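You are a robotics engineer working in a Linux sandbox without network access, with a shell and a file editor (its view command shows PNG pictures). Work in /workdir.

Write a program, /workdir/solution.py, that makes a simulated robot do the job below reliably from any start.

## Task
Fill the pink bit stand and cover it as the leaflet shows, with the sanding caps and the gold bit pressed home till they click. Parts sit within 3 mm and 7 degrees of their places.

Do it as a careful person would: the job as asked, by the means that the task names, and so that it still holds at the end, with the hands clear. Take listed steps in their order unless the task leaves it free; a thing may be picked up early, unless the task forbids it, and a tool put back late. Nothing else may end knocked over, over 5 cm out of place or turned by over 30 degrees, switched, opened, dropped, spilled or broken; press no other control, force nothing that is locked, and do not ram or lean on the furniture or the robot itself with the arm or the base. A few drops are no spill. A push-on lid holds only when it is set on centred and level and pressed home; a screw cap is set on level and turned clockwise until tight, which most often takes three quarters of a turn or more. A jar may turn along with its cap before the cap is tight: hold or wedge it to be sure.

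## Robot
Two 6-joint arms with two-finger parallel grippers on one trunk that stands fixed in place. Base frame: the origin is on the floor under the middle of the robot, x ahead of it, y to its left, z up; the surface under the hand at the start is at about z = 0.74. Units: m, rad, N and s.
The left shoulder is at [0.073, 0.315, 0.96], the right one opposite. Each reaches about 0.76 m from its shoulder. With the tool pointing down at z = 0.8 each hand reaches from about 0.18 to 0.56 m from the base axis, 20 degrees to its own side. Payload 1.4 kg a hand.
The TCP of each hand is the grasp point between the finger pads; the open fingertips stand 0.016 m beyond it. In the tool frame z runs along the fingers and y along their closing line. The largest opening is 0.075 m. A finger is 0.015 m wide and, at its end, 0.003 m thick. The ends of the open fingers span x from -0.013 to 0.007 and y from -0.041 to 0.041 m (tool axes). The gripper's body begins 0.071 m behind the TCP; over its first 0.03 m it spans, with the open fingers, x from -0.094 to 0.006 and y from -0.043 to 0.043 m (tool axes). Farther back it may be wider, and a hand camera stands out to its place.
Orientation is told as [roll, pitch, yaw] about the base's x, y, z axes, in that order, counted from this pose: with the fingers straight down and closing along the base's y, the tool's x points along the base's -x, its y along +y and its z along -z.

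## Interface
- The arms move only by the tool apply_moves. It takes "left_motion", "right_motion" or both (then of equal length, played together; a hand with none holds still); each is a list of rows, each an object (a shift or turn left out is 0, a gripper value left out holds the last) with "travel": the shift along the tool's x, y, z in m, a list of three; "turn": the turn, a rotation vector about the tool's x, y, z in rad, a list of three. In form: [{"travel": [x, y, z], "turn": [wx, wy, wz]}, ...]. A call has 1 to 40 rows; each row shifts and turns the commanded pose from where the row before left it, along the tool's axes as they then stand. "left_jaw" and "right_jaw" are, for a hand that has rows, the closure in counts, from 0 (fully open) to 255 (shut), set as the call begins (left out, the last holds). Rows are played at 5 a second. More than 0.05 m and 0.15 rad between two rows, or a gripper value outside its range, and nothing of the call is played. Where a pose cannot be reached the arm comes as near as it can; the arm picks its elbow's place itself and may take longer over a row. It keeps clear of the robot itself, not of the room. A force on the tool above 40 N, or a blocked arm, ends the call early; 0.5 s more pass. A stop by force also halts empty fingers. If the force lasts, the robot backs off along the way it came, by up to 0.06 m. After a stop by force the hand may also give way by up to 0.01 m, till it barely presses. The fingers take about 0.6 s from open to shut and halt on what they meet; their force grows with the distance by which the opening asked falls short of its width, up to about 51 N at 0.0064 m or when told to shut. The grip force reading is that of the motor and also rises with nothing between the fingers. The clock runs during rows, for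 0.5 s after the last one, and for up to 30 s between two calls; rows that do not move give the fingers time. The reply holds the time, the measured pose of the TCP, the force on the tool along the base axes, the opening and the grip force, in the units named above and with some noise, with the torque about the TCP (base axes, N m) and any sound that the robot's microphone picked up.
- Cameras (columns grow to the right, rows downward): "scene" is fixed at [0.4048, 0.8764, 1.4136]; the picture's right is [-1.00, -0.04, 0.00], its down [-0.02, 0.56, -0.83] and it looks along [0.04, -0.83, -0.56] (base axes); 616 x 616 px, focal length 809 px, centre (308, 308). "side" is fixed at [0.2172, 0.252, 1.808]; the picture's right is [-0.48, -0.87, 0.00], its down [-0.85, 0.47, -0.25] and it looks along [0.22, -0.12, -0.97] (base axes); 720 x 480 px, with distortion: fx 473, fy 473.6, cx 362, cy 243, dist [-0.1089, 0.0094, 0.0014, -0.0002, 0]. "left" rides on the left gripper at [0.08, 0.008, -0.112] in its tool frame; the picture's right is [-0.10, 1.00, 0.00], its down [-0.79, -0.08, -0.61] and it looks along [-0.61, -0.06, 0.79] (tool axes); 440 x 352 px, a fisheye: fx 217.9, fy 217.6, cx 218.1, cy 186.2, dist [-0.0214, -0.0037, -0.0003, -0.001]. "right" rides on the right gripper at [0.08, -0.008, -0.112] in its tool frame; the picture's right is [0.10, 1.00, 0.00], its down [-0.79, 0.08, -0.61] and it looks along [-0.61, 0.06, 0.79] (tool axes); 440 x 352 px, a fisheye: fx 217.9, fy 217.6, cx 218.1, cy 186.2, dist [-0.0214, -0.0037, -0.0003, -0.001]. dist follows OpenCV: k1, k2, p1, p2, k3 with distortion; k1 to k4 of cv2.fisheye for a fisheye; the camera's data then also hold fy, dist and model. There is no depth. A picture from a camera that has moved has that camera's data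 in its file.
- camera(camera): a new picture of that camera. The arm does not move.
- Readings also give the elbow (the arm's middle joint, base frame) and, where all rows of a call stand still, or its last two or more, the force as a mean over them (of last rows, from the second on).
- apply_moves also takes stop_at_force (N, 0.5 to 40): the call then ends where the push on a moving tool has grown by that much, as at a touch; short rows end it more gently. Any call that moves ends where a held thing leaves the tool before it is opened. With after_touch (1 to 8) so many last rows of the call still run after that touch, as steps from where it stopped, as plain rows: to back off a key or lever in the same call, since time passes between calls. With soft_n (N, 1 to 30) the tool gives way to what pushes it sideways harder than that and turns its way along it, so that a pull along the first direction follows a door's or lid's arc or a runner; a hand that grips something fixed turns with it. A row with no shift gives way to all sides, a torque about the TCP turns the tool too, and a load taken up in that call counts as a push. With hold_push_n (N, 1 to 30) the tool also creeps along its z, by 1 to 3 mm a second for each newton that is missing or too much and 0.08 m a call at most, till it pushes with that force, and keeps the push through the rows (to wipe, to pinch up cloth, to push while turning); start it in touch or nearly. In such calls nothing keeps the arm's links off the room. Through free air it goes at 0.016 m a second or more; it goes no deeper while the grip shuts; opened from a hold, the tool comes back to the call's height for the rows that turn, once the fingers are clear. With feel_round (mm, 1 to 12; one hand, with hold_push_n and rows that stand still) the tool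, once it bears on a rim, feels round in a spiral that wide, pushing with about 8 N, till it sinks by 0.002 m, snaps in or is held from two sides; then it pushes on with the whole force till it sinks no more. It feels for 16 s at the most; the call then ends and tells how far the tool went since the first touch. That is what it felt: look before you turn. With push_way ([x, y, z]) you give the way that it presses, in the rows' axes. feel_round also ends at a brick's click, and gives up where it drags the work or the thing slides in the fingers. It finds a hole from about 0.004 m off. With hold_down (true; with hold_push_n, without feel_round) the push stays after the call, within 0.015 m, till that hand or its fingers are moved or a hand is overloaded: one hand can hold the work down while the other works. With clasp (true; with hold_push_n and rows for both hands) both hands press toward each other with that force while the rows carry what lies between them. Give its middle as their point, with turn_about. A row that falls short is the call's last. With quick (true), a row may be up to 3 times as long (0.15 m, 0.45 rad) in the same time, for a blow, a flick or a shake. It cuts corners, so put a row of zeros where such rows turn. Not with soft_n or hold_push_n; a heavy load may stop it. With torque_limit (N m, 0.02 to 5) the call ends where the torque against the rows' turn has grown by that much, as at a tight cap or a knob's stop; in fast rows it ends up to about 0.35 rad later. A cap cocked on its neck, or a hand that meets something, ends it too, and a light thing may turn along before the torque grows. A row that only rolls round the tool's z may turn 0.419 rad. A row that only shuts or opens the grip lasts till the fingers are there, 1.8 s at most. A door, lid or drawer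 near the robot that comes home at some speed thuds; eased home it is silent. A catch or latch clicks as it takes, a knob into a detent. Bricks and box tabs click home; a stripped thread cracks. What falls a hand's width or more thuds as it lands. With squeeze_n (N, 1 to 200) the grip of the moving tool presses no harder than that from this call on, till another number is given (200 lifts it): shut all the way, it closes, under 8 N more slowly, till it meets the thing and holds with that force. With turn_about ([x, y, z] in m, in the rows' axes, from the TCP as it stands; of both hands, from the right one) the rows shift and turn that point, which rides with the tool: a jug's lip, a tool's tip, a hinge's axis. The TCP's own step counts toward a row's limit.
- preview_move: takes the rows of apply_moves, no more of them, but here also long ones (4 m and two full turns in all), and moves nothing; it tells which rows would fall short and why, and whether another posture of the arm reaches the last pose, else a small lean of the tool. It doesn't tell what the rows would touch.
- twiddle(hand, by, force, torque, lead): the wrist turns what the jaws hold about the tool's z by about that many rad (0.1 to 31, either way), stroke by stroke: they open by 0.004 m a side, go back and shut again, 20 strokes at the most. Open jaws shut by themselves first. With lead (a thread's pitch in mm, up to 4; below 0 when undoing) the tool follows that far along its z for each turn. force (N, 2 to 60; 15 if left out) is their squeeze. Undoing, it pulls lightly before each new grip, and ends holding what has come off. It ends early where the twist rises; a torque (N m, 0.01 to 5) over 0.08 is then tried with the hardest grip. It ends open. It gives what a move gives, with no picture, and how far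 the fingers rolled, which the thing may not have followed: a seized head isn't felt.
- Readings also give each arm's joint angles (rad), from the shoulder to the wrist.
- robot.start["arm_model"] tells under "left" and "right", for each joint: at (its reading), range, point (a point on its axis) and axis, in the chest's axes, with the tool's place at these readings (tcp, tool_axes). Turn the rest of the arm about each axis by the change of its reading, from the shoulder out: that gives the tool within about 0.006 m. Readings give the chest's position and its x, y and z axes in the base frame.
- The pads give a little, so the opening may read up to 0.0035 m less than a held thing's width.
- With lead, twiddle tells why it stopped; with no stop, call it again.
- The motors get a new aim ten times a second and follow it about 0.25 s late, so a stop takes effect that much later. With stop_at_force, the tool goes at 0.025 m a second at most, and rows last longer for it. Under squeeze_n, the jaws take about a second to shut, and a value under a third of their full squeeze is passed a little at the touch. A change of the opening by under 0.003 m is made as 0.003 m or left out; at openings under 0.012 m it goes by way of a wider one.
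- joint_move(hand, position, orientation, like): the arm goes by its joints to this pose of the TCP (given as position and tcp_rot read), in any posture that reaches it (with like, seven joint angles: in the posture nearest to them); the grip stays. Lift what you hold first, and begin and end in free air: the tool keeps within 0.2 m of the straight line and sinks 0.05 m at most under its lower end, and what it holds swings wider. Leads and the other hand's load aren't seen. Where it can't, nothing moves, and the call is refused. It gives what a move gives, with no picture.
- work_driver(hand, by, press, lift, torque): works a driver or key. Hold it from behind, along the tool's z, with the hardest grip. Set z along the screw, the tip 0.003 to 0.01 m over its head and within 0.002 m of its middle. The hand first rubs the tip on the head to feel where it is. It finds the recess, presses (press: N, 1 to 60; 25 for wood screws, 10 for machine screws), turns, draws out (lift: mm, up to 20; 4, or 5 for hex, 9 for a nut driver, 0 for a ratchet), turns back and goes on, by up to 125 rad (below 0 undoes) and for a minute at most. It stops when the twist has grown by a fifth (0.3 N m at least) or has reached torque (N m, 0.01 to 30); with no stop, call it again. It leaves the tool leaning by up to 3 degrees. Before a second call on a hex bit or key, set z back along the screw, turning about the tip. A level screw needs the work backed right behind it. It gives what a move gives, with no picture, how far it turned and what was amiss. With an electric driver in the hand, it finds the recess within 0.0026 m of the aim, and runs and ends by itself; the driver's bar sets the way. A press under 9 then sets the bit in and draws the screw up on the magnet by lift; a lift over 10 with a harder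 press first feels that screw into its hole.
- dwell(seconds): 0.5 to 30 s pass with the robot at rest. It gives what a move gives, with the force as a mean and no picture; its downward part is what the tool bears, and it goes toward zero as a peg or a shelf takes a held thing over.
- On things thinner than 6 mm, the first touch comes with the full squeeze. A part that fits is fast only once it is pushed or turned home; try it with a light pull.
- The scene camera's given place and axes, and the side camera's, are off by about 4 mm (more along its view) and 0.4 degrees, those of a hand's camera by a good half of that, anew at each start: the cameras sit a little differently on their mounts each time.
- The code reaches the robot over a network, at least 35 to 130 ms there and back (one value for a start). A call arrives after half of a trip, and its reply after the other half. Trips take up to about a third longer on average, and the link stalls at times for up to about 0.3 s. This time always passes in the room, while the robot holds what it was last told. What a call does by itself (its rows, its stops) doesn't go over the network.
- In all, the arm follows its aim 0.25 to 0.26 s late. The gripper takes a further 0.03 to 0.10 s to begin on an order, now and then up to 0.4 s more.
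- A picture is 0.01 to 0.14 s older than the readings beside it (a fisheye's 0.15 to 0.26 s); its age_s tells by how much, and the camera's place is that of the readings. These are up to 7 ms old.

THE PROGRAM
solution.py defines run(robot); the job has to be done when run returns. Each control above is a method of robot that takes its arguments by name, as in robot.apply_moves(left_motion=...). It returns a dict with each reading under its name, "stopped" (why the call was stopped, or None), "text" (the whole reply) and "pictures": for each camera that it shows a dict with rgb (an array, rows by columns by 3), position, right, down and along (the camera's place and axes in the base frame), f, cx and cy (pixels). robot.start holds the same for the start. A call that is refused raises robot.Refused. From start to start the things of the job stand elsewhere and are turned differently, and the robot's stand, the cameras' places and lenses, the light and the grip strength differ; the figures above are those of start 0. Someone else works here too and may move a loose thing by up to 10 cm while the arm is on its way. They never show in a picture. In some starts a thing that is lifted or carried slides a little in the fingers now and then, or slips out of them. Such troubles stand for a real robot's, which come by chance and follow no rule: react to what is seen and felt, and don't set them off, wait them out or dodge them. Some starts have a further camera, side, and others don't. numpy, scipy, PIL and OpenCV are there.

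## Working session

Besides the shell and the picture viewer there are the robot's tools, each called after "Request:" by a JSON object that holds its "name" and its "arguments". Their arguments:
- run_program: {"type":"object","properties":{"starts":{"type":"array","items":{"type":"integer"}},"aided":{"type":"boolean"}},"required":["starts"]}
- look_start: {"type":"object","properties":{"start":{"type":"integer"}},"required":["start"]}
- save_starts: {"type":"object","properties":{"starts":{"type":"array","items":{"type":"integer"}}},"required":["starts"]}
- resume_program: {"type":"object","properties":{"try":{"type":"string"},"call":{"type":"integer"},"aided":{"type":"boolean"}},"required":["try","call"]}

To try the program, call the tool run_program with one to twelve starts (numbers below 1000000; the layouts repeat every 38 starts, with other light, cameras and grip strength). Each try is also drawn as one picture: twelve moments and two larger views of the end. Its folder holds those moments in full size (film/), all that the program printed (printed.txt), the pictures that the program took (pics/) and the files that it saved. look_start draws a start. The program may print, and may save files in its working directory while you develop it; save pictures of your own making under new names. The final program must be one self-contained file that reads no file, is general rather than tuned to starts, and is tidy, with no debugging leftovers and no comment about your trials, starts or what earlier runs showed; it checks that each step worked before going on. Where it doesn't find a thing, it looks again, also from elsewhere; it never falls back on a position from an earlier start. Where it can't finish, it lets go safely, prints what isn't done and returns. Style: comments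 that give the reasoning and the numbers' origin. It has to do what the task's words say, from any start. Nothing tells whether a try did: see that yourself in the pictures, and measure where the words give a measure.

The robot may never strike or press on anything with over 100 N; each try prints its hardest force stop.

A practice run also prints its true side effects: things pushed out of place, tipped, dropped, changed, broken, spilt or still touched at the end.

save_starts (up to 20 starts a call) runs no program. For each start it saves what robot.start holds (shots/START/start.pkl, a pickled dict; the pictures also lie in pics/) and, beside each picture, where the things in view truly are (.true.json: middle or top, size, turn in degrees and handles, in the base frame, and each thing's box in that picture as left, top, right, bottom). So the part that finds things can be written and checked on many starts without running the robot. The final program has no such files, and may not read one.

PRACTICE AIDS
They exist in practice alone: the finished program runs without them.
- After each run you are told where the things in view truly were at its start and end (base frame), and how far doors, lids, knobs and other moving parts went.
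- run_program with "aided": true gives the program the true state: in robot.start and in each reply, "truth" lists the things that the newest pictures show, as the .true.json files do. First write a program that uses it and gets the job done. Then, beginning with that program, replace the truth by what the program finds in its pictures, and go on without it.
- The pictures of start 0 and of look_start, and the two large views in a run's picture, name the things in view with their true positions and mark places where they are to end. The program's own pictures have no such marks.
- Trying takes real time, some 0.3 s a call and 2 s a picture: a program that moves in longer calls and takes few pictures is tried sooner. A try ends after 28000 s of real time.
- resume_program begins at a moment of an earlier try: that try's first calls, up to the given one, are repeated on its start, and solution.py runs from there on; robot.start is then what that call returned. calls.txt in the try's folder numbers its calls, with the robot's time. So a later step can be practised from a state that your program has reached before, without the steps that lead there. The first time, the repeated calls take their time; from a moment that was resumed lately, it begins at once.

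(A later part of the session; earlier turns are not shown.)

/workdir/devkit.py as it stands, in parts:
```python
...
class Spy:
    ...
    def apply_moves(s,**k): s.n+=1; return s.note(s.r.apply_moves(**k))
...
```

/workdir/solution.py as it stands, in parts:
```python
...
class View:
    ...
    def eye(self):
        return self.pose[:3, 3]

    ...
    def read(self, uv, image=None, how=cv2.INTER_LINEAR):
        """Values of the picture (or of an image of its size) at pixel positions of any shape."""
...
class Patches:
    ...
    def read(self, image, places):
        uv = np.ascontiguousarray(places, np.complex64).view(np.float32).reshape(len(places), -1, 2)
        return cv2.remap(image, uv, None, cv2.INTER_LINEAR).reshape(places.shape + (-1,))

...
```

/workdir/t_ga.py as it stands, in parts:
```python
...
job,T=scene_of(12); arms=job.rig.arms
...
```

```bash
cd /workdir; cat src/j_scene.py | sed -n 1,260p
```

```text
from i_gauge import *


# ---------------------------------------------------------------- what is where

LANDMARK_BOXES = {"tray": TRAY_BOXES, "stand": STAND_BOXES + [CUP_BOX], "plate": [PLATE_BOX, HOLDER_BOX],
                  "cover": [COVER_BOX, KNOB_BOX]}
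LEAFLET = Box((-0.006, -0.228, -0.1), (0.3, 0.228, 0.31), None, frame(rot(EY * 32 * DEG)))
# The robot keeps its hands off its own plinth and shoulders; this is that reach, plus 15 mm.
OWN_BODY = [Box((-1, -0.46, 0), (0.195, 0.46, 0.885)), Box((-1, -0.38, 0), (0.12, 0.38, 1.3))]
# Until a thing is found, the hands keep out of all the room in which it may be. The tops are 30 mm
# over the things', as the arms are not yet learnt then.
UNSEEN = {"tray": Box((0.3, -0.1, 0), (0.8, 0.6, 0.82)), "stand": Box((0.3, -0.4, 0), (0.8, 0.3, 0.82)),
          "plate": Box((0.45, -0.5, 0), (0.8, -0.05, 0.88)), "cover": Box((0.3, -0.55, 0), (0.8, -0.05, 0.85))}
FAR_SIDE = Box((0, -0.7, -0.1), (0.3, 0.7, 0.4), None, flat_frame(0.615, 0, 0) @ LEAFLET.M)
FAIR_FIT, GOOD_FIT = 0.3, 0.45     # true parts mostly score 0.55 to 1, shadows and prints under 0.45


def best_pose(part, patches, seed, starts):
    """Fit a part from a wide search and from some likely poses; then try it the other way round."""
    tries = [Fit(part, patches, centre, axis, 1.5 * MM, 0.2) for centre, axis in starts]
    if seed is not None:
        tries.append(Fit(part, patches, seed, UP, 3 * MM, 2))
    best = max(tries, key=lambda fit: fit.score)
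    flipped = Fit(part, patches, best.centre, -best.axis, 1.5 * MM, 0.25)
    return max(best, flipped, key=lambda fit: fit.score)


def find_parts(views, boxes, parts, low, high, taken, ghosts):
    """Poses for parts of one colour between two corners, as {part: fit}. taken are balls that other
    parts fill; ghosts are places where the fingers found nothing."""
    colour = parts[0].colour
    seeds = [p.centre for p in parts if p.centre is not None]
    peaks = colour_peaks(views, boxes, colour, low, high, 9 if colour == "mandrel" else len(parts) + 2)
    for score, peak in peaks:
        if score > 0.3 * peaks[0][0] and all(norm(peak - seed) > 7 * MM for seed in seeds):
            seeds.append(peak)
    places = []
    for seed in seeds:
        patches, fits = Patches(views, seed, colour, boxes, taken), {}
        for part in sorted(parts, key=lambda p: "medium" not in p.name):
            # Standing on end is so narrow a niche that a wide search may pass it by.
            starts = [(seed, UP)] + [(f.centre, f.axis) for f in fits.values()][:1]
            starts += [(p.centre, p.axis) for p in parts if p.centre is seed]
            fits[part] = fit = best_pose(part, patches, seed if part.is_cap or not fits else None, starts)
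            fit.merit -= 0.12 * sum(norm(fit.centre - ghost) < 8 * MM for ghost in ghosts)
            if fit.merit < FAIR_FIT - 0.12:
                break
        places.append(fits)
    kept = []
    for fits in sorted(places, key=lambda fits: -max(f.merit for f in fits.values())):
        best = max(fits.values(), key=lambda f: f.merit)
        if best.merit > FAIR_FIT and np.all(norm(taken[:, :3] - best.centre) > taken[:, 3] + 2 * MM):
            kept.append(fits)
            taken = np.r_[taken, [np.r_[best.centre, 6 * MM]]]
    merit = np.array([[fits[p].merit if p in fits else 0 for fits in kept] for p in parts]).reshape(len(parts), -1)
    merit[merit < FAIR_FIT - 0.05] = 0
    return {parts[i]: kept[j][parts[i]] for i, j in zip(*linear_sum_assignment(-merit)) if merit[i, j] > 0}


def nose_edges(top, eye):
    """The handpiece's nose: its rim and its hole, the foot and the sides of its neck, and the cone below."""
    toward, ring = unit((eye - top) * (1, 1, 0)), circle(16)
    rings = ((5.8, 0, ring), (3.1, 0, ring[::2]), (5.8, 14, ring[ring @ toward > 0.3]))
    edges = [Edges(top + (r * c - depth * UP) * MM, cross(UP, c), c, LIGHT) for r, depth, c in rings]
    for side in (cross(UP, toward), cross(toward, UP)):
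        for a, b in ((5.8 * side - 2 * UP, 5.8 * side - 13 * UP), (7 * side - 15 * UP, 9 * side - 26 * UP)):
            edges.append(Edges(top + np.linspace(a, b, 6) * MM, unit(b - a), side, LIGHT))
    return Edges.join(edges)


def edge_scores(view, image, uv, step):
    """How much more an image changes over a step than square to it, from -1 to 1. The handpiece's steel
    mirrors the room, so an edge counts whichever side is darker."""
    over, along = (norm(view.read(uv + way, image) - view.read(uv - way, image))
                   for way in (step, step[..., ::-1] * (1, -1)))
    return (over - along) / (over + along + 0.08) * view.shows(uv)


def nose_scores(view, top, shifts):
    """How well the nose shows when shifted: 0.15 to 0.45 where it is, and under 0.1 elsewhere. Its top
    face is of one even grey."""
    image = cv2.GaussianBlur(np.log(view.rgb + 20), (0, 0), 0.7)
    moved = (view.project(top + shifts) - view.project(top[None]))[:, None]
    uv, normal = nose_edges(top, view.eye).in_picture(view)
    face = view.read(view.project(top + 4.5 * MM * circle(12)) + moved, image)
    uneven = np.minimum(norm(face - np.median(face, 1, keepdims=True)), 0.3).mean(1)
    return edge_scores(view, image, uv + moved, 0.8 * normal).mean(1) - uneven


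def find_collet(views, guess, reach):
    """The middle of the handpiece's top, or None. Its height is known twice as well as the rest, which
    settles what a single view leaves open."""
    if not views:
        return None
    axes = np.array(across(unit(guess - views[0].eye)))
    axes = np.linalg.solve(axes * (4, 4, 1) @ axes.T, axes * (4, 4, 1))
    found = guess
    for step, half in ((0.6 * MM, reach), (0.2 * MM, 0.8 * MM)):
        steps = np.arange(-half, half + step / 2, step)
        heights = steps[np.abs(steps) < 3 * MM] if len(views) > 1 else 0
        shifts = np.stack(np.meshgrid(steps, steps, heights), -1).reshape(-1, 3)
        shifts = shifts if len(views) > 1 else shifts[:, :2] @ axes
        scores = np.mean([nose_scores(view, found, shifts) for view in views], 0)
        found = found + shifts[np.argmax(scores - ((found + shifts - guess) / (0.04, 0.04, 0.02)) ** 2 @ np.ones(3))]
    DEV.log("collet", len(views), round(scores.max(), 2), (found - guess) / MM)  #DEV
    return found if scores.max() > 0.11 else None


def handpiece_scores(view, part, centres, axes, blur):
    """How well the whole handpiece shows in each pose: by its sides, its foot, the six dark rings from 55
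    to 75 mm and, if it lies, the pale strip in which it mirrors the ceiling. The leaflet's border has
    sharper sides and is as pale, so those count only up to a point and the first hint of rings counts most."""
    def surface(heights, outward):
        radii = np.interp(heights, *part.profile.T)[:, None]
        return view.project(centres[:, None] + (heights - part.middle)[:, None] * axes[:, None]
                            + radii * outward[:, None])

    image = cv2.GaussianBlur(np.log(view.rgb + 20), (0, 0), blur)
    side = unit(cross(axes, centres - view.eye))
    facing, heights = cross(axes, side), np.r_[3:74:10, 80:105:5] * MM
    uv = np.array([surface(heights, side), surface(heights, -side)])
    sides = edge_scores(view, image, uv, 1.2 * blur * unit(uv[1] - uv[0]))
    sides = np.minimum((sides.mean((0, 2)) + sides.min(0).mean(1)) / 2, 0.28)
    uv = surface(np.array([0, MM]), facing * np.sign(np.sum(axes * (view.eye - centres), 1))[:, None])
    foot = edge_scores(view, image, uv[:, 0], 1.2 * blur * unit(uv[:, 1] - uv[:, 0]))
    uv = surface(heights, unit(facing + 0.8 * (UP - axes[:, 2:] * axes)))
    r, g, b = np.moveaxis(view.read(uv, image), -1, 0)
    pale = np.exp(-((r - g - 0.04) ** 2 + (b - g) ** 2) / 0.12 ** 2) * np.clip((g - 4.5) / 0.3, 0, 1)
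    pale = np.mean((pale - 0.4) * view.shows(uv), 1) * (1 - axes[:, 2] ** 2)
    uv = surface(np.arange(53, 78, 2) * MM, facing)
    dips = np.diff(view.read(uv, image).mean(-1), 2)[:, ::2]
    rings = np.mean(np.tanh(dips / 0.2) * view.shows(uv[:, 1::2]), 1)
    return sides + 0.1 * foot + 0.25 * pale + 0.3 * rings + 0.1 * np.tanh(rings / 0.15)


def find_handpiece(views, part, boxes, mouths, spot, reach):
    """Its middle and axis within reach of a spot, or None. Poses drawn at random are set on what is under
    them, or askew in the mouth of the holder or the cup, and the best are bred in ever sharper pictures."""
    if not views:
        return None
    axes = unit(RANDOM.normal(size=(int(1e5 * reach), 3)) * (1, 1, 0))
    axes[::4] = UP
    centres = spot + RANDOM.uniform(-reach, reach, axes.shape)
    beads, floor = (centres[:, None] + part.beads[:, :1] * axes[:, None]) * (1, 1, 0), np.full(len(axes), TABLE)
    for box in boxes:
        top = box.corners()[:, 2].max()
        floor = np.maximum(floor, top * np.any(box.distance(beads + UP * (top - MM)) < 0, 1))
    centres[:, 2] = floor + np.where(axes[:, 2] > 0, part.middle, part.radius)
    for mouth in mouths[norm((mouths - spot)[:, :2]) < reach + 0.04]:
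        askew = unit(UP + 0.2 * RANDOM.normal(size=(1500, 3)))
        feet = mouth + RANDOM.uniform((-3, -3, -30), (3, 3, 0), askew.shape) * MM
        centres, axes = np.r_[centres, feet + part.middle * askew], np.r_[axes, askew]
    for k, (blur, shift) in enumerate(zip(np.geomspace(2.2, 0.7, 12), np.geomspace(5 * MM, 0.2 * MM, 12))):
        if k:
            parent = np.arange(1500 if k < 4 else 500) % len(axes)
            change = shift * RANDOM.uniform(0.4, 1.6, (len(parent), 1)) * RANDOM.normal(size=(3, len(parent), 3))
            new = unit(axes[parent] + change[0] * (16, 16, 8))
            new[(RANDOM.random(len(new)) < 0.25) & (np.abs(new[:, 2]) < 0.5)] *= -1
            moves = change[1] * (1, 1, 0.4) + change[2, :, :1] * new * (2.5, 2.5, 0)
            centres, axes = np.r_[centres, centres[parent] + moves], np.r_[axes, new]
        scores = np.mean([handpiece_scores(view, part, centres, axes, blur) for view in views], 0)
        best = np.argsort(-scores)[:2000]
        feet = (centres - part.middle * axes)[best, None] - mouths
        caught = np.any((norm(feet[..., :2]) < 8 * MM) & (feet[..., 2] < 2 * MM), 1) & (axes[best, 2] > 0.7)
        scores[best] -= 2 * unrest(part, centres[best], axes[best], boxes, NO_LOAD) * ~caught
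        best = best[np.argsort(-scores[best])][:max(int(200 * 0.65 ** k), 6)]
        centres, axes, score = centres[best], axes[best], scores[best[0]]
    DEV.log("handpiece", round(score, 2), centres[0] / MM, axes[0].round(2).tolist())  #DEV
    if score > 0.38:                       # it scores 0.4 to 0.8, and other things up to 0.35
        return centres[0], UP if axes[0, 2] > 0.97 else axes[0]


CLOSE, WIDE = (0.15, 0.18, 0.22), (0.25, 0.29, 0.33)       # distances to look from
SPOTS = grid([0.3, 0.45, 0.6], np.arange(-0.45, 0.5, 0.18), TABLE + 0.01).reshape(-1, 3)     # views that span the table


class Scene:
    """What is known of the things on the table, and the looking that keeps it true."""

    def __init__(self, rig):
        self.rig, self.tracker, self.parts = rig, rig.tracker, make_parts()
        self.seats = {}                    # for each part that is in its place, its frame in the stand's
        self.loads = dict.fromkeys(HANDS, NO_LOAD)
        self.ghosts = []
        self.leaflet = FAR_SIDE
        self.tray_home = None              # where the tray was at first
        self.surveyed = None               # and where when all round it was last looked over
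        self.marks = ("stand",)            # the landmarks that tell where the stand is

    def boxes(self, *but):
        return [box.at(self.tracker.body(name)) for name in self.tracker.anchor if name not in but
                for box in LANDMARK_BOXES[name]]

    def balls(self, *but):
        return np.concatenate([NO_LOAD] + [p.balls() for p in self.parts.values()
                                           if p.centre is not None and p not in but])

    def fixed(self, *but):
        boxes = self.boxes(*but)
        unseen = [box for name, box in UNSEEN.items() if name not in self.tracker.anchor or
                  name == "tray" and self.surveyed is None]
        return Room(boxes + unseen + OWN_BODY + [self.leaflet], map(box_balls, boxes))

    def loose(self, *but):
        return Room([], [self.balls(*but)])

    def room(self, *but):
        return Room(self.fixed(*but).boxes, [self.balls(*but)])

    def stow(self, hand):
        """Park a hand. If the other is in its way, that one goes first."""
        def park(hand):
            if gap(self.rig.pose(hand), PARKED[hand])[0] > 0.04:
                self.rig.travel(hand, PARKED[hand], self.room(), self.loads[hand])

        if not attempt(park, hand):
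            park(OTHER[hand])
            park(hand)

    def look(self, hand, marks=("tray", "stand")):
        covers = [ball_cloud(balls) for p in self.parts.values() if p.centre is not None
                  for balls in np.split(p.balls(), [4] if p.is_bit else [])]       # head and shank apart
        covers += [carry(self.rig.pose(h), ball_cloud(load)) for h, load in self.loads.items() if 0 < len(load) < 20]
        view = self.rig.look(hand, marks, covers)
        for name, seat in self.seats.items():
            self.parts[name].put(self.tracker.body("stand") @ seat)
        if "plate" in view.marks and self.parts["handpiece"].last is None and "handpiece" not in self.seats:
            self.parts["handpiece"].put(self.tracker.body("plate") @ frame(None, HOLDER))
        DEV.view(view, self)  #DEV
        return view

    def sight_tray(self, hand, guess):
        """The tray's frame while a bit in it is pulled at, or None. It may spin about that bit, and it
        need not lie flat, so the arm learns nothing from it."""
        view, pivot = self.look(hand, ()), carry(self.rig.pose(hand), PINCH)
        share, tray = 0.33, None
        for turn in sorted(np.arange(-48, 49, 6) * DEG, key=abs):
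            local = view.seen_from(frame(rot(UP * turn), pivot) @ frame(None, -pivot) @ guess)
            edges = tray_edges(local.eye)
            if share < 0.5 and local.shows(local.project(edges.point)).sum() >= 25:
                match = Match(local, edges, np.diag(IN_HAND ** 2))
                if match.share > share:
                    share, tray = match.share, view.pose @ match.seen
        DEV.log("   tray share", share)  #DEV
        if tray is not None and not alike(tray, self.tracker.body("tray")):
            self.tracker.place("tray", flat_frame(*tray[:2, 3], np.arctan2(tray[1, 0], tray[0, 0])))
        return tray

    def scan(self, target, count, distances=CLOSE, marks=None, hand=None, steep=52 * DEG, jaw=0.004):
        """Pictures of a point from some clear, near and unlike places."""
        rig = self.rig
        marks = marks or [name for name in self.tracker.anchor
                          if name in ("tray", "stand") or norm(self.tracker.body(name)[:3, 3] - target) < 0.2]
        hand = hand or ("left" if target[1] > 0 else "right")
        if not len(self.loads[OTHER[hand]]):
            self.stow(OTHER[hand])
        room = self.room()
        # A hand that only looks stays over whatever may lie there, or over a stray handpiece that may stand there.
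        stray = self.parts["handpiece"].centre is None and self.parts["handpiece"].last is not None
```

```bash
cd /workdir; sed -n 205,222p runs/055_start2011/calls.txt | cut -c1-260; sed -n 195,245p runs/055_start2011/log.txt | cut -c1-220; cp solution.py dev_055.py
cat > /tmp/exp_j.py <<'EOF'
import numpy as np, cv2
np.set_printoptions(precision=1,suppress=True,linewidth=200)
EX,EY,UP=np.eye(3); DOWN=np.diag([-1.,1,-1])
rot=lambda v: cv2.Rodrigues(np.array(v,float))[0]
def pose(r,h):
    a,b,c=r[h+'_tcp_rot']; M=np.eye(4); M[:3,:3]=rot(UP*c)@rot(EY*b)@rot(EX*a)@DOWN; M[:3,3]=r[h+'_position']; return M
def diff(A,B): return (B[:3,3]-A[:3,3])*1000, np.degrees(cv2.Rodrigues(B[:3,:3]@A[:3,:3].T)[0].ravel())
def run(robot):
    r=robot.start; print(r['text'][:1500])
    h='right'; A=pose(r,h); print('F',r[h+'_contact_force'])
    r=robot.apply_moves(right_motion=[{}]*3); print('still',*diff(A,pose(r,h)),r[h+'_contact_force'])
    r=robot.apply_moves(right_motion=[{'travel':(A[:3,:3].T@UP*0.01).tolist()}]*10); B=pose(r,h); print('up 100',*diff(A,B),r[h+'_contact_force'])
    print(robot.preview_move(right_motion=[{'travel':[0,0,0.001]}])['text'][:600])
    for k in range(3):
        t=r['time_s']
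        r=robot.joint_move(hand=h,position=list(r[h+'_position']),orientation=list(r[h+'_tcp_rot']),like=list(r[h+'_joint angles']))
        C=pose(r,h); print('joint_move',*diff(B,C),r[h+'_contact_force'],r['time_s']-t,r['stopped']); B=C
        if not k: print(r['text'][:1500]); print(list(r))
    r=robot.apply_moves(right_motion=[{}]*3); print('still',*diff(B,pose(r,h)),r[h+'_contact_force'])
    r=robot.apply_moves(right_motion=[{'travel':(B[:3,:3].T@UP*0.01).tolist()}]*3); print('up 30',*diff(B,pose(r,h)),r[h+'_contact_force'])
EOF
cp /tmp/exp_j.py solution.py
```

```text
205 465.2 s apply_moves
206 465.2 s camera
207 473.6 s apply_moves
208 473.6 s camera
209 482.0 s apply_moves
210 482.1 s camera
211 490.5 s apply_moves
212 490.5 s camera
213 493.7 s apply_moves
214 495.1 s apply_moves
215 496.6 s apply_moves
216 500.6 s apply_moves
217 503.1 s apply_moves
218 504.4 s apply_moves
219 511.2 s apply_moves
220 514.4 s apply_moves
221 514.4 s camera
222 519.0 s apply_moves
   tray share 0.62
draw t 465 ahead -2.3 drawn 18.7 F [0.0, 1.4, 4.1] pin 14.5 op 10.3 tilt 0.86 true [0.539, 0.345, 0.775] 9 ref [0.52, 0.27, 0.765]
  [v58 look l  call 208]
   tray share 0.66
draw t 474 ahead -2.0 drawn 19.7 F [1.6, 2.1, 3.7] pin 15.1 op 10.3 tilt 0.88 true [0.537, 0.347, 0.775] 12 ref [0.519, 0.27, 0.765]
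  [v59 look l  call 210]
   tray share 0.68
draw t 482 ahead -2.4 drawn 21.5 F [1.3, 0.6, 2.9] pin 14.3 op 10.0 tilt 0.95 true [0.536, 0.347, 0.775] 12 ref [0.519, 0.27, 0.765]
  [v60 look l  call 212]
   tray share 0.67
draw t 490 ahead -2.6 drawn 23.9 F [0.9, 2.1, 5.0] pin 14.6 op 9.2 tilt 0.97 true [0.536, 0.347, 0.776] 12 ref [0.519, 0.27, 0.765]
   << 213 ['stopped in row 12 (left hand): the held thing left the tool; the commanded pose is now the measured one'] stopped in row 12 (left hand): the held thing left the tool; the commanded pose is now the measured on
!!!!! SETBACK the left arm stopped: stopped in row 12 (left hand): the held thing left the tool; the commanded pose is now the measured one
!!!!! SETBACK the blue has to be taken anew
===== orange 2 t 504.4
  [v61 look l ts call 221]
  [v62 look l ts call 223]
  [v63 look l t call 225]
  [v64 look l t call 227]
  [v65 look l ts call 229]
  [v66 look l ts call 231]
  fit blue m0.69 [548, 339, 782] [0.2, -0.34, 0.92] err [-0.4 -0.1 -2.1] tilt 22
  fit yellow m0.35 [525, 210, 746] [-0.44, -0.9, -0.0] err [-1.  -0.1 -1. ] tilt 94
  fit pink m0.69 [519, 242, 781] [0.0, 0.0, 1.0] err [-0.4  0.4 -1. ] tilt 2
  fit white m0.77 [489, 354, 779] [0.0, 0.0, 1.0] err [-0.3  1.  -0.5] tilt 0
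  fit red m0.66 [469, 293, 778] [0.0, 0.0, 1.0] err [-0.5 -0.4 -1. ] tilt 3
  fit small cap m0.51 [572, 354, 745] [-0.28, 0.96, 0.05] err [-2.1  0.8  0.2] tilt 90
  fit medium cap m0.42 [385, 320, 746] [0.53, 0.85, -0.0] err [-0.8 -0.4 -0.7] tilt 90
  fit large cap m0.49 [365, 312, 748] [-0.25, 0.97, -0.01] 
  fit small mandrel m0.57 [529, 273, 779] [0.0, 0.0, 1.0] err [-0.2  1.  -1. ] tilt 3
  fit medium mandrel m0.64 [478, 323, 781] [0.0, 0.0, 1.0] err [-1.4 -0.9 -1. ] tilt 3
  fit large mandrel m0.81 [403, 369, 746] [-0.91, -0.42, -0.05] err [-1.2  0.1 -0.8] tilt 93
  fit gold m0.63 [487, 254, 778] [0.0, 0.0, 1.0] 
  [v67 look l s call 233]
  [v68 look l st call 235]
  [v69 look l st call 237]
  fit orange m0.85 [310, 150, 746] [0.19, 0.98, 0.0] err [-0.4 -1.2 -0. ] tilt 90
options [(np.float64(0.06), 'orange', True)]
take orange left risk 0.06 slant 53 w 12.0 open 27 z [-0.11, -0.59, -0.8] foot [25.2  0.  31.6] h [1.4]
  [v70 look l st call 239]
recheck 0.67 1.0 [-0.4  0.4  0. ] ['stand', 'tray']
miss [-0.1 -0.2 -0.3] push 3.0
  [v71 down l  call 244]
  shut 6 11.2 7.1 [-0.1, -0.3, 0.2] t 581.2
  shut 200 10.5 59.1 [0.0, 0.1, 0.1] t 582.8
width 10.5 planned 12.0
  aim off right 26 3.7
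  [v72 gauge r  call 252]
  gauge orange 0.88 foot shift [-0.5  0.   1.3] swing 0
goal risk 0.0 slant 53
  [v73 look l s call 254]
```

Request:
{"name": "resume_program", "arguments": {"try": "055_start2011", "call": 213, "aided": true}}

```text
start 2011: the program ran to its end; ended at 502 s after 8 calls; force stops 0; side effects: none; picture: runs/056_start2011/film.png
truly, at the start (base frame, m): bit stand middle [0.476, 0.063, 0.765], turned -91.0 degrees; orange polisher middle [0.557, 0.292, 0.747], turned 116.0 degrees; blue polisher middle [0.513, 0.348, 0.769], turned 23.0 degrees; green polisher middle [0.578, 0.253, 0.746], turned 165.0 degrees; yellow polisher middle [0.551, 0.229, 0.748], turned 1.0 degrees; pink polisher middle [0.522, 0.242, 0.769], turned -90.0 degrees; white polisher middle [0.458, 0.338, 0.767], turned -90.0 degrees; small mandrel middle [0.522, 0.274, 0.765], turned -90.0 degrees; medium mandrel middle [0.458, 0.306, 0.767], turned -90.0 degrees; large mandrel middle [0.412, 0.367, 0.748], turned -93.0 degrees; purple brush bit middle [0.465, 0.364, 0.746], turned 93.0 degrees; red felt bit middle [0.458, 0.274, 0.766], turned -90.0 degrees; drill handpiece middle [0.579, -0.139, 0.799], turned -87.0 degrees; clear dust cover middle [0.468, -0.228, 0.783], turned -54.0 degrees; small sanding cap middle [0.566, 0.353, 0.745], turned 15.0 degrees; medium sanding cap middle [0.421, 0.299, 0.752], turned 80.0 degrees
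truly, at the end (base frame, m): bit stand middle [0.476, 0.063, 0.765], turned -91.0 degrees; orange polisher middle [0.304, 0.138, 0.746], turned 170.0 degrees; blue polisher middle [0.536, 0.344, 0.775], turned -6.0 degrees; green polisher middle [0.578, 0.253, 0.746], turned 165.0 degrees; yellow polisher middle [0.524, 0.22, 0.748], turned -19.0 degrees; pink polisher middle [0.507, 0.24, 0.769], turned -133.0 degrees; white polisher middle [0.482, 0.353, 0.767], turned -134.0 degrees; small mandrel middle [0.519, 0.27, 0.765], turned -87.0 degrees; medium mandrel middle [0.469, 0.322, 0.767], turned -133.0 degrees; large mandrel middle [0.411, 0.374, 0.748], turned -69.0 degrees; purple brush bit middle [0.474, 0.386, 0.746], turned 67.0 degrees; red felt bit middle [0.459, 0.293, 0.767], turned -134.0 degrees; drill handpiece middle [0.579, -0.139, 0.799], turned -87.0 degrees; clear dust cover middle [0.468, -0.228, 0.783], turned -54.0 degrees; small sanding cap middle [0.569, 0.353, 0.745], turned 10.0 degrees; medium sanding cap middle [0.38, 0.319, 0.747], turned 149.0 degrees
.5399, 0.3396, 0.8179]
left_tcp_rot: [-0.129, 0.019, 1.597]
left_contact_force: [-0.3, 0.8, 2.3]
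left_mean force: [1.25, 2.17, 9.89]
left_torque: [-0.05, -0.05, 0.0]
left_opening: 0.0
left_grip_force: 45.2
left_joint angles: [-0.187, 0.843, 0.0, 1.292, 0.883, 1.532, 1.415]
left_elbow: [0.2731, 0.3399, 1.1361]
right_position: [0.4822, 0.2681, 0.7602]
right_tcp_rot: [-1.162, 0.061, 2.887]
right_contact_force: [0.4, -0.1, 2.5]
right_mean force: [-0.52, 0.11, 14.46]
right_torque: [0.07, -0.08, 0.04]
right_opening: 0.0
right_grip_force: 40.7
right_joint angles: [0.908, 1.395, 0.0, 1.063, -0.45, 1.222, -1.794]
right_elbow: [0.232, -0.079, 1.007]
left joints allow a turn about the tool's z of: [3.491, -0.524]
chest position: [-0.0001, -0.0, 0.96]
chest axes: [[1.0, 0.0, 0.0], [0.0, 1.0, 0.0], [0.0, 0.0, 1.0]]
stopped in row 12 (left hand): the held thing left the tool; the commanded pose is now the measured one
F [0.4, -0.1, 2.5]
still [-1.2 -2.  -5.1] [-1.1  0.9 -0.2] [-0.8, -1.1, 3.1]
up 100 [ 0.  -2.2 84. ] [-2.5  2.1 -0.5] [2.5, 2.9, -2.2]
every row is in reach
joint_move [-0.2 -0.3 -0.9] [-0.2  0.   0.1] [-0.1, -1.1, -0.3] 0.8000000000000114 None
time_s: 498.2
left_position: [0.539, 0.3396, 0.8173]
left_tcp_rot: [-0.124, 0.017, 1.597]
left_contact_force: [-1.0, 0.1, 1.1]
left_torque: [-0.04, -0.04, -0.04]
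left_opening: 0.0
left_grip_force: 45.4
left_joint angles: [-0.185, 0.843, 0.0, 1.293, 0.885, 1.534, 1.414]
left_elbow: [0.2731, 0.3399, 1.1361]
right_position: [0.482, 0.2656, 0.8433]
right_tcp_rot: [-1.107, 0.037, 2.881]
right_contact_force: [-0.1, -1.1, -0.3]
right_torque: [0.01, -0.01, 0.01]
right_opening: 0.0
right_grip_force: 40.6
right_joint angles: [0.908, 1.154, 0.0, 1.134, -0.223, 1.229, -1.791]
right_elbow: [0.2208, -0.094, 1.067]
chest position: [-0.0001, -0.0, 0.96]
chest axes: [[1.0, 0.0, 0.0], [0.0, 1.0, 0.0], [0.0, 0.0, 1.0]]
['stopped', 'text', 'time_s', 'left_position', 'left_tcp_rot', 'left_contact_force', 'left_torque', 'left_opening', 'left_grip_force', 'left_joint angles', 'left_elbow', 'right_position', 'right_tcp_rot', 'right_contact_force', 'right_torque', 'right_opening', 'right_grip_force', 'right_joint angles', 'right_elbow', 'chest position', 'chest axes', 'truth', 'pictures']
joint_move [-0.4  0.3 -0.2] [0. 0. 0.] [-1.0, 0.3, 0.9] 0.6999999999999886 None
joint_move [-0.1  0.3  0.2] [0. 0. 0.] [1.4, 0.9, -0.8] 0.8000000000000114 None
still [0. 0. 0.] [0. 0. 0.] [1.1, 1.1, 0.5]
up 30 [ 0.9 -0.7 27.9] [0. 0. 0.] [0.7, -0.2, -2.7]
```

```bash
cd /workdir; python - <<'EOF'
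t=open('/tmp/exp_j.py').read()
t=t[:t.index('def run')]+'''def run(robot):
    r0=r=robot.start
    for h in ('left','right'):
        t=r['time_s']
        try:
            r=robot.joint_move(hand=h,position=list(r0[h+'_position']),orientation=list(r0[h+'_tcp_rot']),like=list(r0[h+'_joint angles']))
        except robot.Refused as e: print('refused',e)
        print(h,r['time_s']-t,r['stopped'],[(*diff(pose(r0,g),pose(r,g)),r[g+'_contact_force'],r[g+'_opening']) for g in ('left','right')])
    for h in ('left','right'):
        A=pose(r0,h)
        r=robot.apply_moves(**{h+'_motion':[{'travel':(A[:3,:3].T@UP*0.01).tolist()}]*(10 if h=='left' else 6)}); print(h,'up',*diff(A,pose(r,h)),r[h+'_contact_force'])
'''
open('solution.py','w').write(t)
EOF
```

```text
(no output)
```

Request:
{"name": "resume_program", "arguments": {"try": "055_start2011", "call": 213, "aided": true}}

```text
start 2011: the program ran to its end; ended at 500 s after 4 calls; force stops 0; side effects: none; picture: runs/057_start2011/film.png
truly, at the start (base frame, m): bit stand middle [0.476, 0.063, 0.765], turned -91.0 degrees; orange polisher middle [0.557, 0.292, 0.747], turned 116.0 degrees; blue polisher middle [0.513, 0.348, 0.769], turned 23.0 degrees; green polisher middle [0.578, 0.253, 0.746], turned 165.0 degrees; yellow polisher middle [0.551, 0.229, 0.748], turned 1.0 degrees; pink polisher middle [0.522, 0.242, 0.769], turned -90.0 degrees; white polisher middle [0.458, 0.338, 0.767], turned -90.0 degrees; small mandrel middle [0.522, 0.274, 0.765], turned -90.0 degrees; medium mandrel middle [0.458, 0.306, 0.767], turned -90.0 degrees; large mandrel middle [0.412, 0.367, 0.748], turned -93.0 degrees; purple brush bit middle [0.465, 0.364, 0.746], turned 93.0 degrees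; red felt bit middle [0.458, 0.274, 0.766], turned -90.0 degrees; drill handpiece middle [0.579, -0.139, 0.799], turned -87.0 degrees; clear dust cover middle [0.468, -0.228, 0.783], turned -54.0 degrees; small sanding cap middle [0.566, 0.353, 0.745], turned 15.0 degrees; medium sanding cap middle [0.421, 0.299, 0.752], turned 80.0 degrees
truly, at the end (base frame, m): bit stand middle [0.476, 0.063, 0.765], turned -91.0 degrees; orange polisher middle [0.304, 0.138, 0.746], turned 170.0 degrees; blue polisher middle [0.536, 0.344, 0.775], turned -6.0 degrees; green polisher middle [0.578, 0.253, 0.746], turned 165.0 degrees; yellow polisher middle [0.524, 0.22, 0.747], turned -19.0 degrees; pink polisher middle [0.507, 0.24, 0.769], turned -133.0 degrees; white polisher middle [0.482, 0.353, 0.767], turned -134.0 degrees; small mandrel middle [0.519, 0.27, 0.765], turned -87.0 degrees; medium mandrel middle [0.469, 0.322, 0.767], turned -133.0 degrees; large mandrel middle [0.411, 0.374, 0.748], turned -69.0 degrees; purple brush bit middle [0.474, 0.386, 0.746], turned 67.0 degrees; red felt bit middle [0.459, 0.293, 0.767], turned -134.0 degrees; drill handpiece middle [0.579, -0.139, 0.799], turned -87.0 degrees; clear dust cover middle [0.468, -0.228, 0.783], turned -54.0 degrees; small sanding cap middle [0.569, 0.353, 0.745], turned 10.0 degrees; medium sanding cap middle [0.38, 0.319, 0.747], turned 149.0 degrees
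left 0.6999999999999886 None [(array([-0.3, -0.1,  0.1]), array([-0. ,  0.1, -0. ]), [-8.0, -1.7, 0.8], 0.0), (array([-1., -2., -5.]), array([-1.1,  0.9, -0.2]), [-1.7, -1.5, 2.5], 0.0)]
right 0.8000000000000114 None [(array([-0.2,  0. ,  0.3]), array([-0. ,  0.1, -0. ]), [-2.7, 0.0, 0.0], 0.0), (array([-0.3,  0. , -0.2]), array([-0. ,  0.1, -0.1]), [2.1, 2.5, 1.0], 0.0)]
left up [  0.8  -1.3 100.2] [0. 0. 0.] [-5.8, -0.9, -1.2]
right up [-1.4  0.5 60.5] [ 0.2 -0.1  0. ] [6.6, 8.1, -4.7]
```

```bash
cd /workdir; grep -v "tray share\|^  \[v" runs/055_start2011/log.txt | sed -n 28,135p | cut -c1-200
```

```text
  press [ 1.6  3.6 -4.4] 0.9 0
  press [ 2.   2.6 -4.7] 1.3 0
  press [ 1.9  1.9 -5. ] 2.3 0
  press [ 1.1  1.8 -6. ] 3.6 0
  press [ 1.4  1.7 -6.5] 6.2 0
  press [ 1.1  1.8 -7.2] 9.1 0
  press [ 1.6  2.1 -7.6] 9.4 0
  press [ 2.1  1.9 -8.4] 9.8 0
  press [ 1.7  2.5 -9. ] 10.2 0
  press [  0.6   2.5 -10.1] 9.4 0
  press [  0.9   2.2 -10.9] 11.2 0
  press [  1.4   1.5 -11.4] 12.8 0
  press [  0.8   1.  -12.1] 12.9 0
  press [  1.4   1.4 -13.2] 21.2 0
recheck 0.7 1.0 [ 0.8 -1.6  0. ] ['tray']
miss [ 0.1  0.4 -0.5] push 1.7
  shut 6 11.8 7.6 [2.1, 1.9, -0.1] t 162.9
  shut 200 10.5 59.0 [5.0, 2.5, 0.2] t 164.4
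width 10.5 planned 12.0
draw t 164 ahead 0.0 drawn 0.0 F [5.0, 2.5, 0.2] pin 16.7 op 10.5 tilt 0.57 true [0.521, 0.343, 0.77] 0 ref [0.522, 0.272, 0.766]
draw t 173 ahead 0.1 drawn 0.6 F [3.4, 1.1, -2.0] pin 16.7 op 10.3 tilt 0.85 true [0.521, 0.343, 0.77] 0 ref [0.522, 0.272, 0.766]
draw t 181 ahead 1.8 drawn 0.8 F [3.3, 1.4, -3.5] pin 17.5 op 10.3 tilt 1.39 true [0.521, 0.343, 0.772] 1 ref [0.522, 0.272, 0.766]
draw t 190 ahead 0.7 drawn 4.5 F [0.8, -1.0, -2.4] pin 16.8 op 11.0 tilt 0.44 true [0.517, 0.339, 0.771] 1 ref [0.517, 0.266, 0.766]
draw t 198 ahead 2.4 drawn 6.6 F [2.3, 1.1, -4.4] pin 17.9 op 10.7 tilt 1.87 true [0.524, 0.339, 0.775] 7 ref [0.516, 0.268, 0.767]
draw t 207 ahead 6.7 drawn 4.7 F [2.0, 1.5, -2.7] pin 16.8 op 9.7 tilt 3.39 true [0.525, 0.338, 0.779] 8 ref [0.515, 0.267, 0.768]
   << 92 ['stopped in row 12 (left hand): the held thing left the tool; the commanded pose is now the measured one'] stopped in row 12 (left hand): the held thing left the tool; the commanded pose is 
!!!!! SETBACK the left arm stopped: stopped in row 12 (left hand): the held thing left the tool; the commanded pose is now the measured one
!!!!! SETBACK the blue has to be taken anew
===== orange 1 t 220.3
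  fit orange m0.63 [571, 285, 746] [0.34, 0.94, -0.0] err [-0.8  0.9  0.1] tilt 90
  fit blue m0.80 [531, 337, 781] [0.0, 0.0, 1.0] err [-0.3 -0.2 -0.1] tilt 1
  fit yellow m0.33 [526, 204, 746] [-0.64, -0.77, 0.02] err [ 0.4 -0.7 -1. ] tilt 94
  fit pink m0.61 [520, 234, 781] [0.0, 0.0, 1.0] err [ 0.5 -0.1 -1.1] tilt 2
  fit white m0.80 [474, 341, 779] [0.0, 0.0, 1.0] err [-0.5  0.  -0.6] tilt 0
  fit purple m0.67 [485, 369, 746] [0.99, -0.11, 0.01] err [-1.6 -0.5 -0. ] tilt 90
  fit red m0.65 [462, 279, 778] [0.0, 0.0, 1.0] err [-0.8  1.1 -1.1] tilt 3
  fit small cap m0.53 [574, 354, 745] [0.18, -0.98, -0.0] err [-1.   0.6 -0.2] tilt 90
  fit medium cap m0.46 [384, 319, 746] [-0.58, -0.81, 0.0] err [-1.5 -1.4 -0.7] tilt 90
  fit large cap m0.44 [367, 311, 748] [0.27, -0.96, 0.0] 
  fit small mandrel m0.57 [527, 266, 779] [0.0, 0.0, 1.0] err [ 0.4  0.4 -1.1] tilt 3
  fit medium mandrel m0.64 [468, 308, 781] [0.0, 0.0, 1.0] err [-1.2 -0.1 -0.1] tilt 0
  fit large mandrel m0.69 [404, 369, 746] [-0.92, -0.39, -0.05] err [-0.5 -0.  -0.9] tilt 93
  fit gold m0.67 [489, 241, 778] [0.0, 0.0, 1.0] 
  fit orange m0.70 [571, 284, 746] [0.35, 0.94, 0.0] err [-0.1  0.6 -0. ] tilt 90
options [(np.float64(0.94), 'orange', True), (np.float64(0.31), 'orange', False), (np.float64(0.48), 'green', False)]
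take orange left risk 0.21 slant -102 w 12.0 open 22 z [-0.15, 0.28, -0.95] foot [-30.1   0.    7.9] h [0.4]
recheck 0.62 0.83 [ 0.4 -0.4  0. ] ['tray']
miss [-1.   0.1 -0.1] push 0.8
  shut 6 11.0 6.8 [7.8, -2.2, 1.4] t 291.4
  shut 200 11.0 59.3 [-6.2, 0.2, 1.0] t 292.9
width 11.0 planned 12.0
lay orange left risk 0.05 slant -102 w 12.0 open 18 z [0.04, 0.21, -0.98] foot [-30.1   0.    7.9] h [4.6]
  shut 200 0.1 45.5 [-0.2, -0.2, -1.2] t 308.4
===== blue 2 t 308.4
  fit blue m0.81 [530, 337, 781] [0.0, 0.0, 1.0] err [-0.3 -0.3 -0.1] tilt 2
options [(np.float64(0.01), 'blue', True)]
take blue left risk 0.01 slant 0 w 12.0 open 30 z [-0.0, 0.0, -1.0] foot [-1.8  0.  37.8] h [27.2]
pin 0.29 [-46.2 -66.9 -14.9] [ 0.2  0.8 -0.6]
  press [ 0.3  0.2 -3.1] 1.3 0
  press [ 1.9  1.6 -3.4] 2.6 0
  press [ 2.1  2.8 -4.2] 2.7 0
  press [ 2.   3.4 -4.2] 1.5 0
  press [ 2.1  2.6 -4.5] 2.0 0
  press [ 0.7  2.9 -5. ] 2.8 0
  press [ 1.4  1.7 -5.4] 3.7 0
  press [ 1.   1.9 -6.4] 4.5 0
  press [ 1.   1.8 -7. ] 7.1 0
  press [ 1.2  1.3 -7.9] 8.8 0
  press [ 1.4  1.8 -8.7] 12.0 0
  press [ 1.1  1.7 -9.6] 12.2 0
  press [  1.4   1.8 -10.5] 11.6 0
  press [  1.8   1.8 -11. ] 13.2 0
  press [  1.7   1.8 -11.3] 11.4 0
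  press [  1.6   1.5 -11.8] 12.0 0
  press [  1.5   2.1 -12.6] 15.6 0
  press [  1.7   1.8 -12.8] 15.6 0
  press [  0.5   2.  -13.2] 12.8 0
  press [  1.3   1.8 -13.8] 15.3 0
  press [ -0.1   1.1 -16.6] 17.4 0
recheck 0.61 1.0 [-0.  -0.4  0. ] ['tray']
miss [-0.2  0.2  0.1] push -0.2
  shut 6 12.0 6.1 [-0.7, 0.7, -0.1] t 379.4
  shut 200 10.5 59.5 [7.0, 2.0, 0.1] t 380.9
width 10.5 planned 12.0
draw t 381 ahead 0.0 drawn 0.0 F [7.0, 2.0, 0.1] pin 15.7 op 10.5 tilt 0.58 true [0.533, 0.341, 0.77] 3 ref [0.523, 0.27, 0.765]
draw t 389 ahead 0.0 drawn 0.4 F [3.8, 2.2, -0.7] pin 16.4 op 10.5 tilt 0.64 true [0.533, 0.341, 0.77] 3 ref [0.523, 0.27, 0.765]
draw t 398 ahead -0.6 drawn 1.5 F [-1.3, 0.8, -1.6] pin 15.7 op 10.5 tilt 0.42 true [0.533, 0.341, 0.77] 3 ref [0.523, 0.27, 0.765]
draw t 406 ahead -0.0 drawn 1.8 F [3.8, 1.5, -2.9] pin 15.3 op 10.5 tilt 0.66 true [0.533, 0.341, 0.771] 3 ref [0.523, 0.27, 0.765]
draw t 415 ahead 0.3 drawn 1.9 F [0.9, 0.5, -3.0] pin 16.1 op 10.5 tilt 0.72 true [0.532, 0.342, 0.771] 2 ref [0.523, 0.27, 0.766]
draw t 423 ahead 0.3 drawn 2.6 F [4.9, 1.8, -4.4] pin 15.8 op 10.5 tilt 0.71 true [0.532, 0.342, 0.772] 2 ref [0.523, 0.27, 0.765]
draw t 432 ahead 0.1 drawn 4.2 F [2.9, 3.3, -3.3] pin 16.0 op 10.5 tilt 0.67 true [0.53, 0.345, 0.772] 0 ref [0.522, 0.27, 0.765]
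draw t 440 ahead -0.3 drawn 6.9 F [4.5, 3.5, -4.1] pin 16.5 op 10.5 tilt 0.82 true [0.539, 0.343, 0.773] 2 ref [0.521, 0.268, 0.765]
draw t 448 ahead 0.5 drawn 7.6 F [5.5, 3.7, -4.0] pin 15.8 op 10.5 tilt 0.91 true [0.541, 0.345, 0.773] 1 ref [0.522, 0.27, 0.766]
draw t 457 ahead -0.9 drawn 12.7 F [3.2, 3.1, -1.2] pin 15.4 op 10.7 tilt 0.83 true [0.539, 0.345, 0.774] 3 ref [0.52, 0.27, 0.765]
draw t 465 ahead -2.3 drawn 18.7 F [0.0, 1.4, 4.1] pin 14.5 op 10.3 tilt 0.86 true [0.539, 0.345, 0.775] 9 ref [0.52, 0.27, 0.765]
draw t 474 ahead -2.0 drawn 19.7 F [1.6, 2.1, 3.7] pin 15.1 op 10.3 tilt 0.88 true [0.537, 0.347, 0.775] 12 ref [0.519, 0.27, 0.765]
draw t 482 ahead -2.4 drawn 21.5 F [1.3, 0.6, 2.9] pin 14.3 op 10.0 tilt 0.95 true [0.536, 0.347, 0.775] 12 ref [0.519, 0.27, 0.765]
draw t 490 ahead -2.6 drawn 23.9 F [0.9, 2.1, 5.0] pin 14.6 op 9.2 tilt 0.97 true [0.536, 0.347, 0.776] 12 ref [0.519, 0.27, 0.765]
   << 213 ['stopped in row 12 (left hand): the held thing left the tool; the commanded pose is now the measured one'] stopped in row 12 (left hand): the held thing left the tool; the commanded pose is
!!!!! SETBACK the left arm stopped: stopped in row 12 (left hand): the held thing left the tool; the commanded pose is now the measured one
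!!!!! SETBACK the blue has to be taken anew
===== orange 2 t 504.4
  fit blue m0.69 [548, 339, 782] [0.2, -0.34, 0.92] err [-0.4 -0.1 -2.1] tilt 22
  fit yellow m0.35 [525, 210, 746] [-0.44, -0.9, -0.0] err [-1.  -0.1 -1. ] tilt 94
  fit pink m0.69 [519, 242, 781] [0.0, 0.0, 1.0] err [-0.4  0.4 -1. ] tilt 2
  fit white m0.77 [489, 354, 779] [0.0, 0.0, 1.0] err [-0.3  1.  -0.5] tilt 0
  fit red m0.66 [469, 293, 778] [0.0, 0.0, 1.0] err [-0.5 -0.4 -1. ] tilt 3
  fit small cap m0.51 [572, 354, 745] [-0.28, 0.96, 0.05] err [-2.1  0.8  0.2] tilt 90
```

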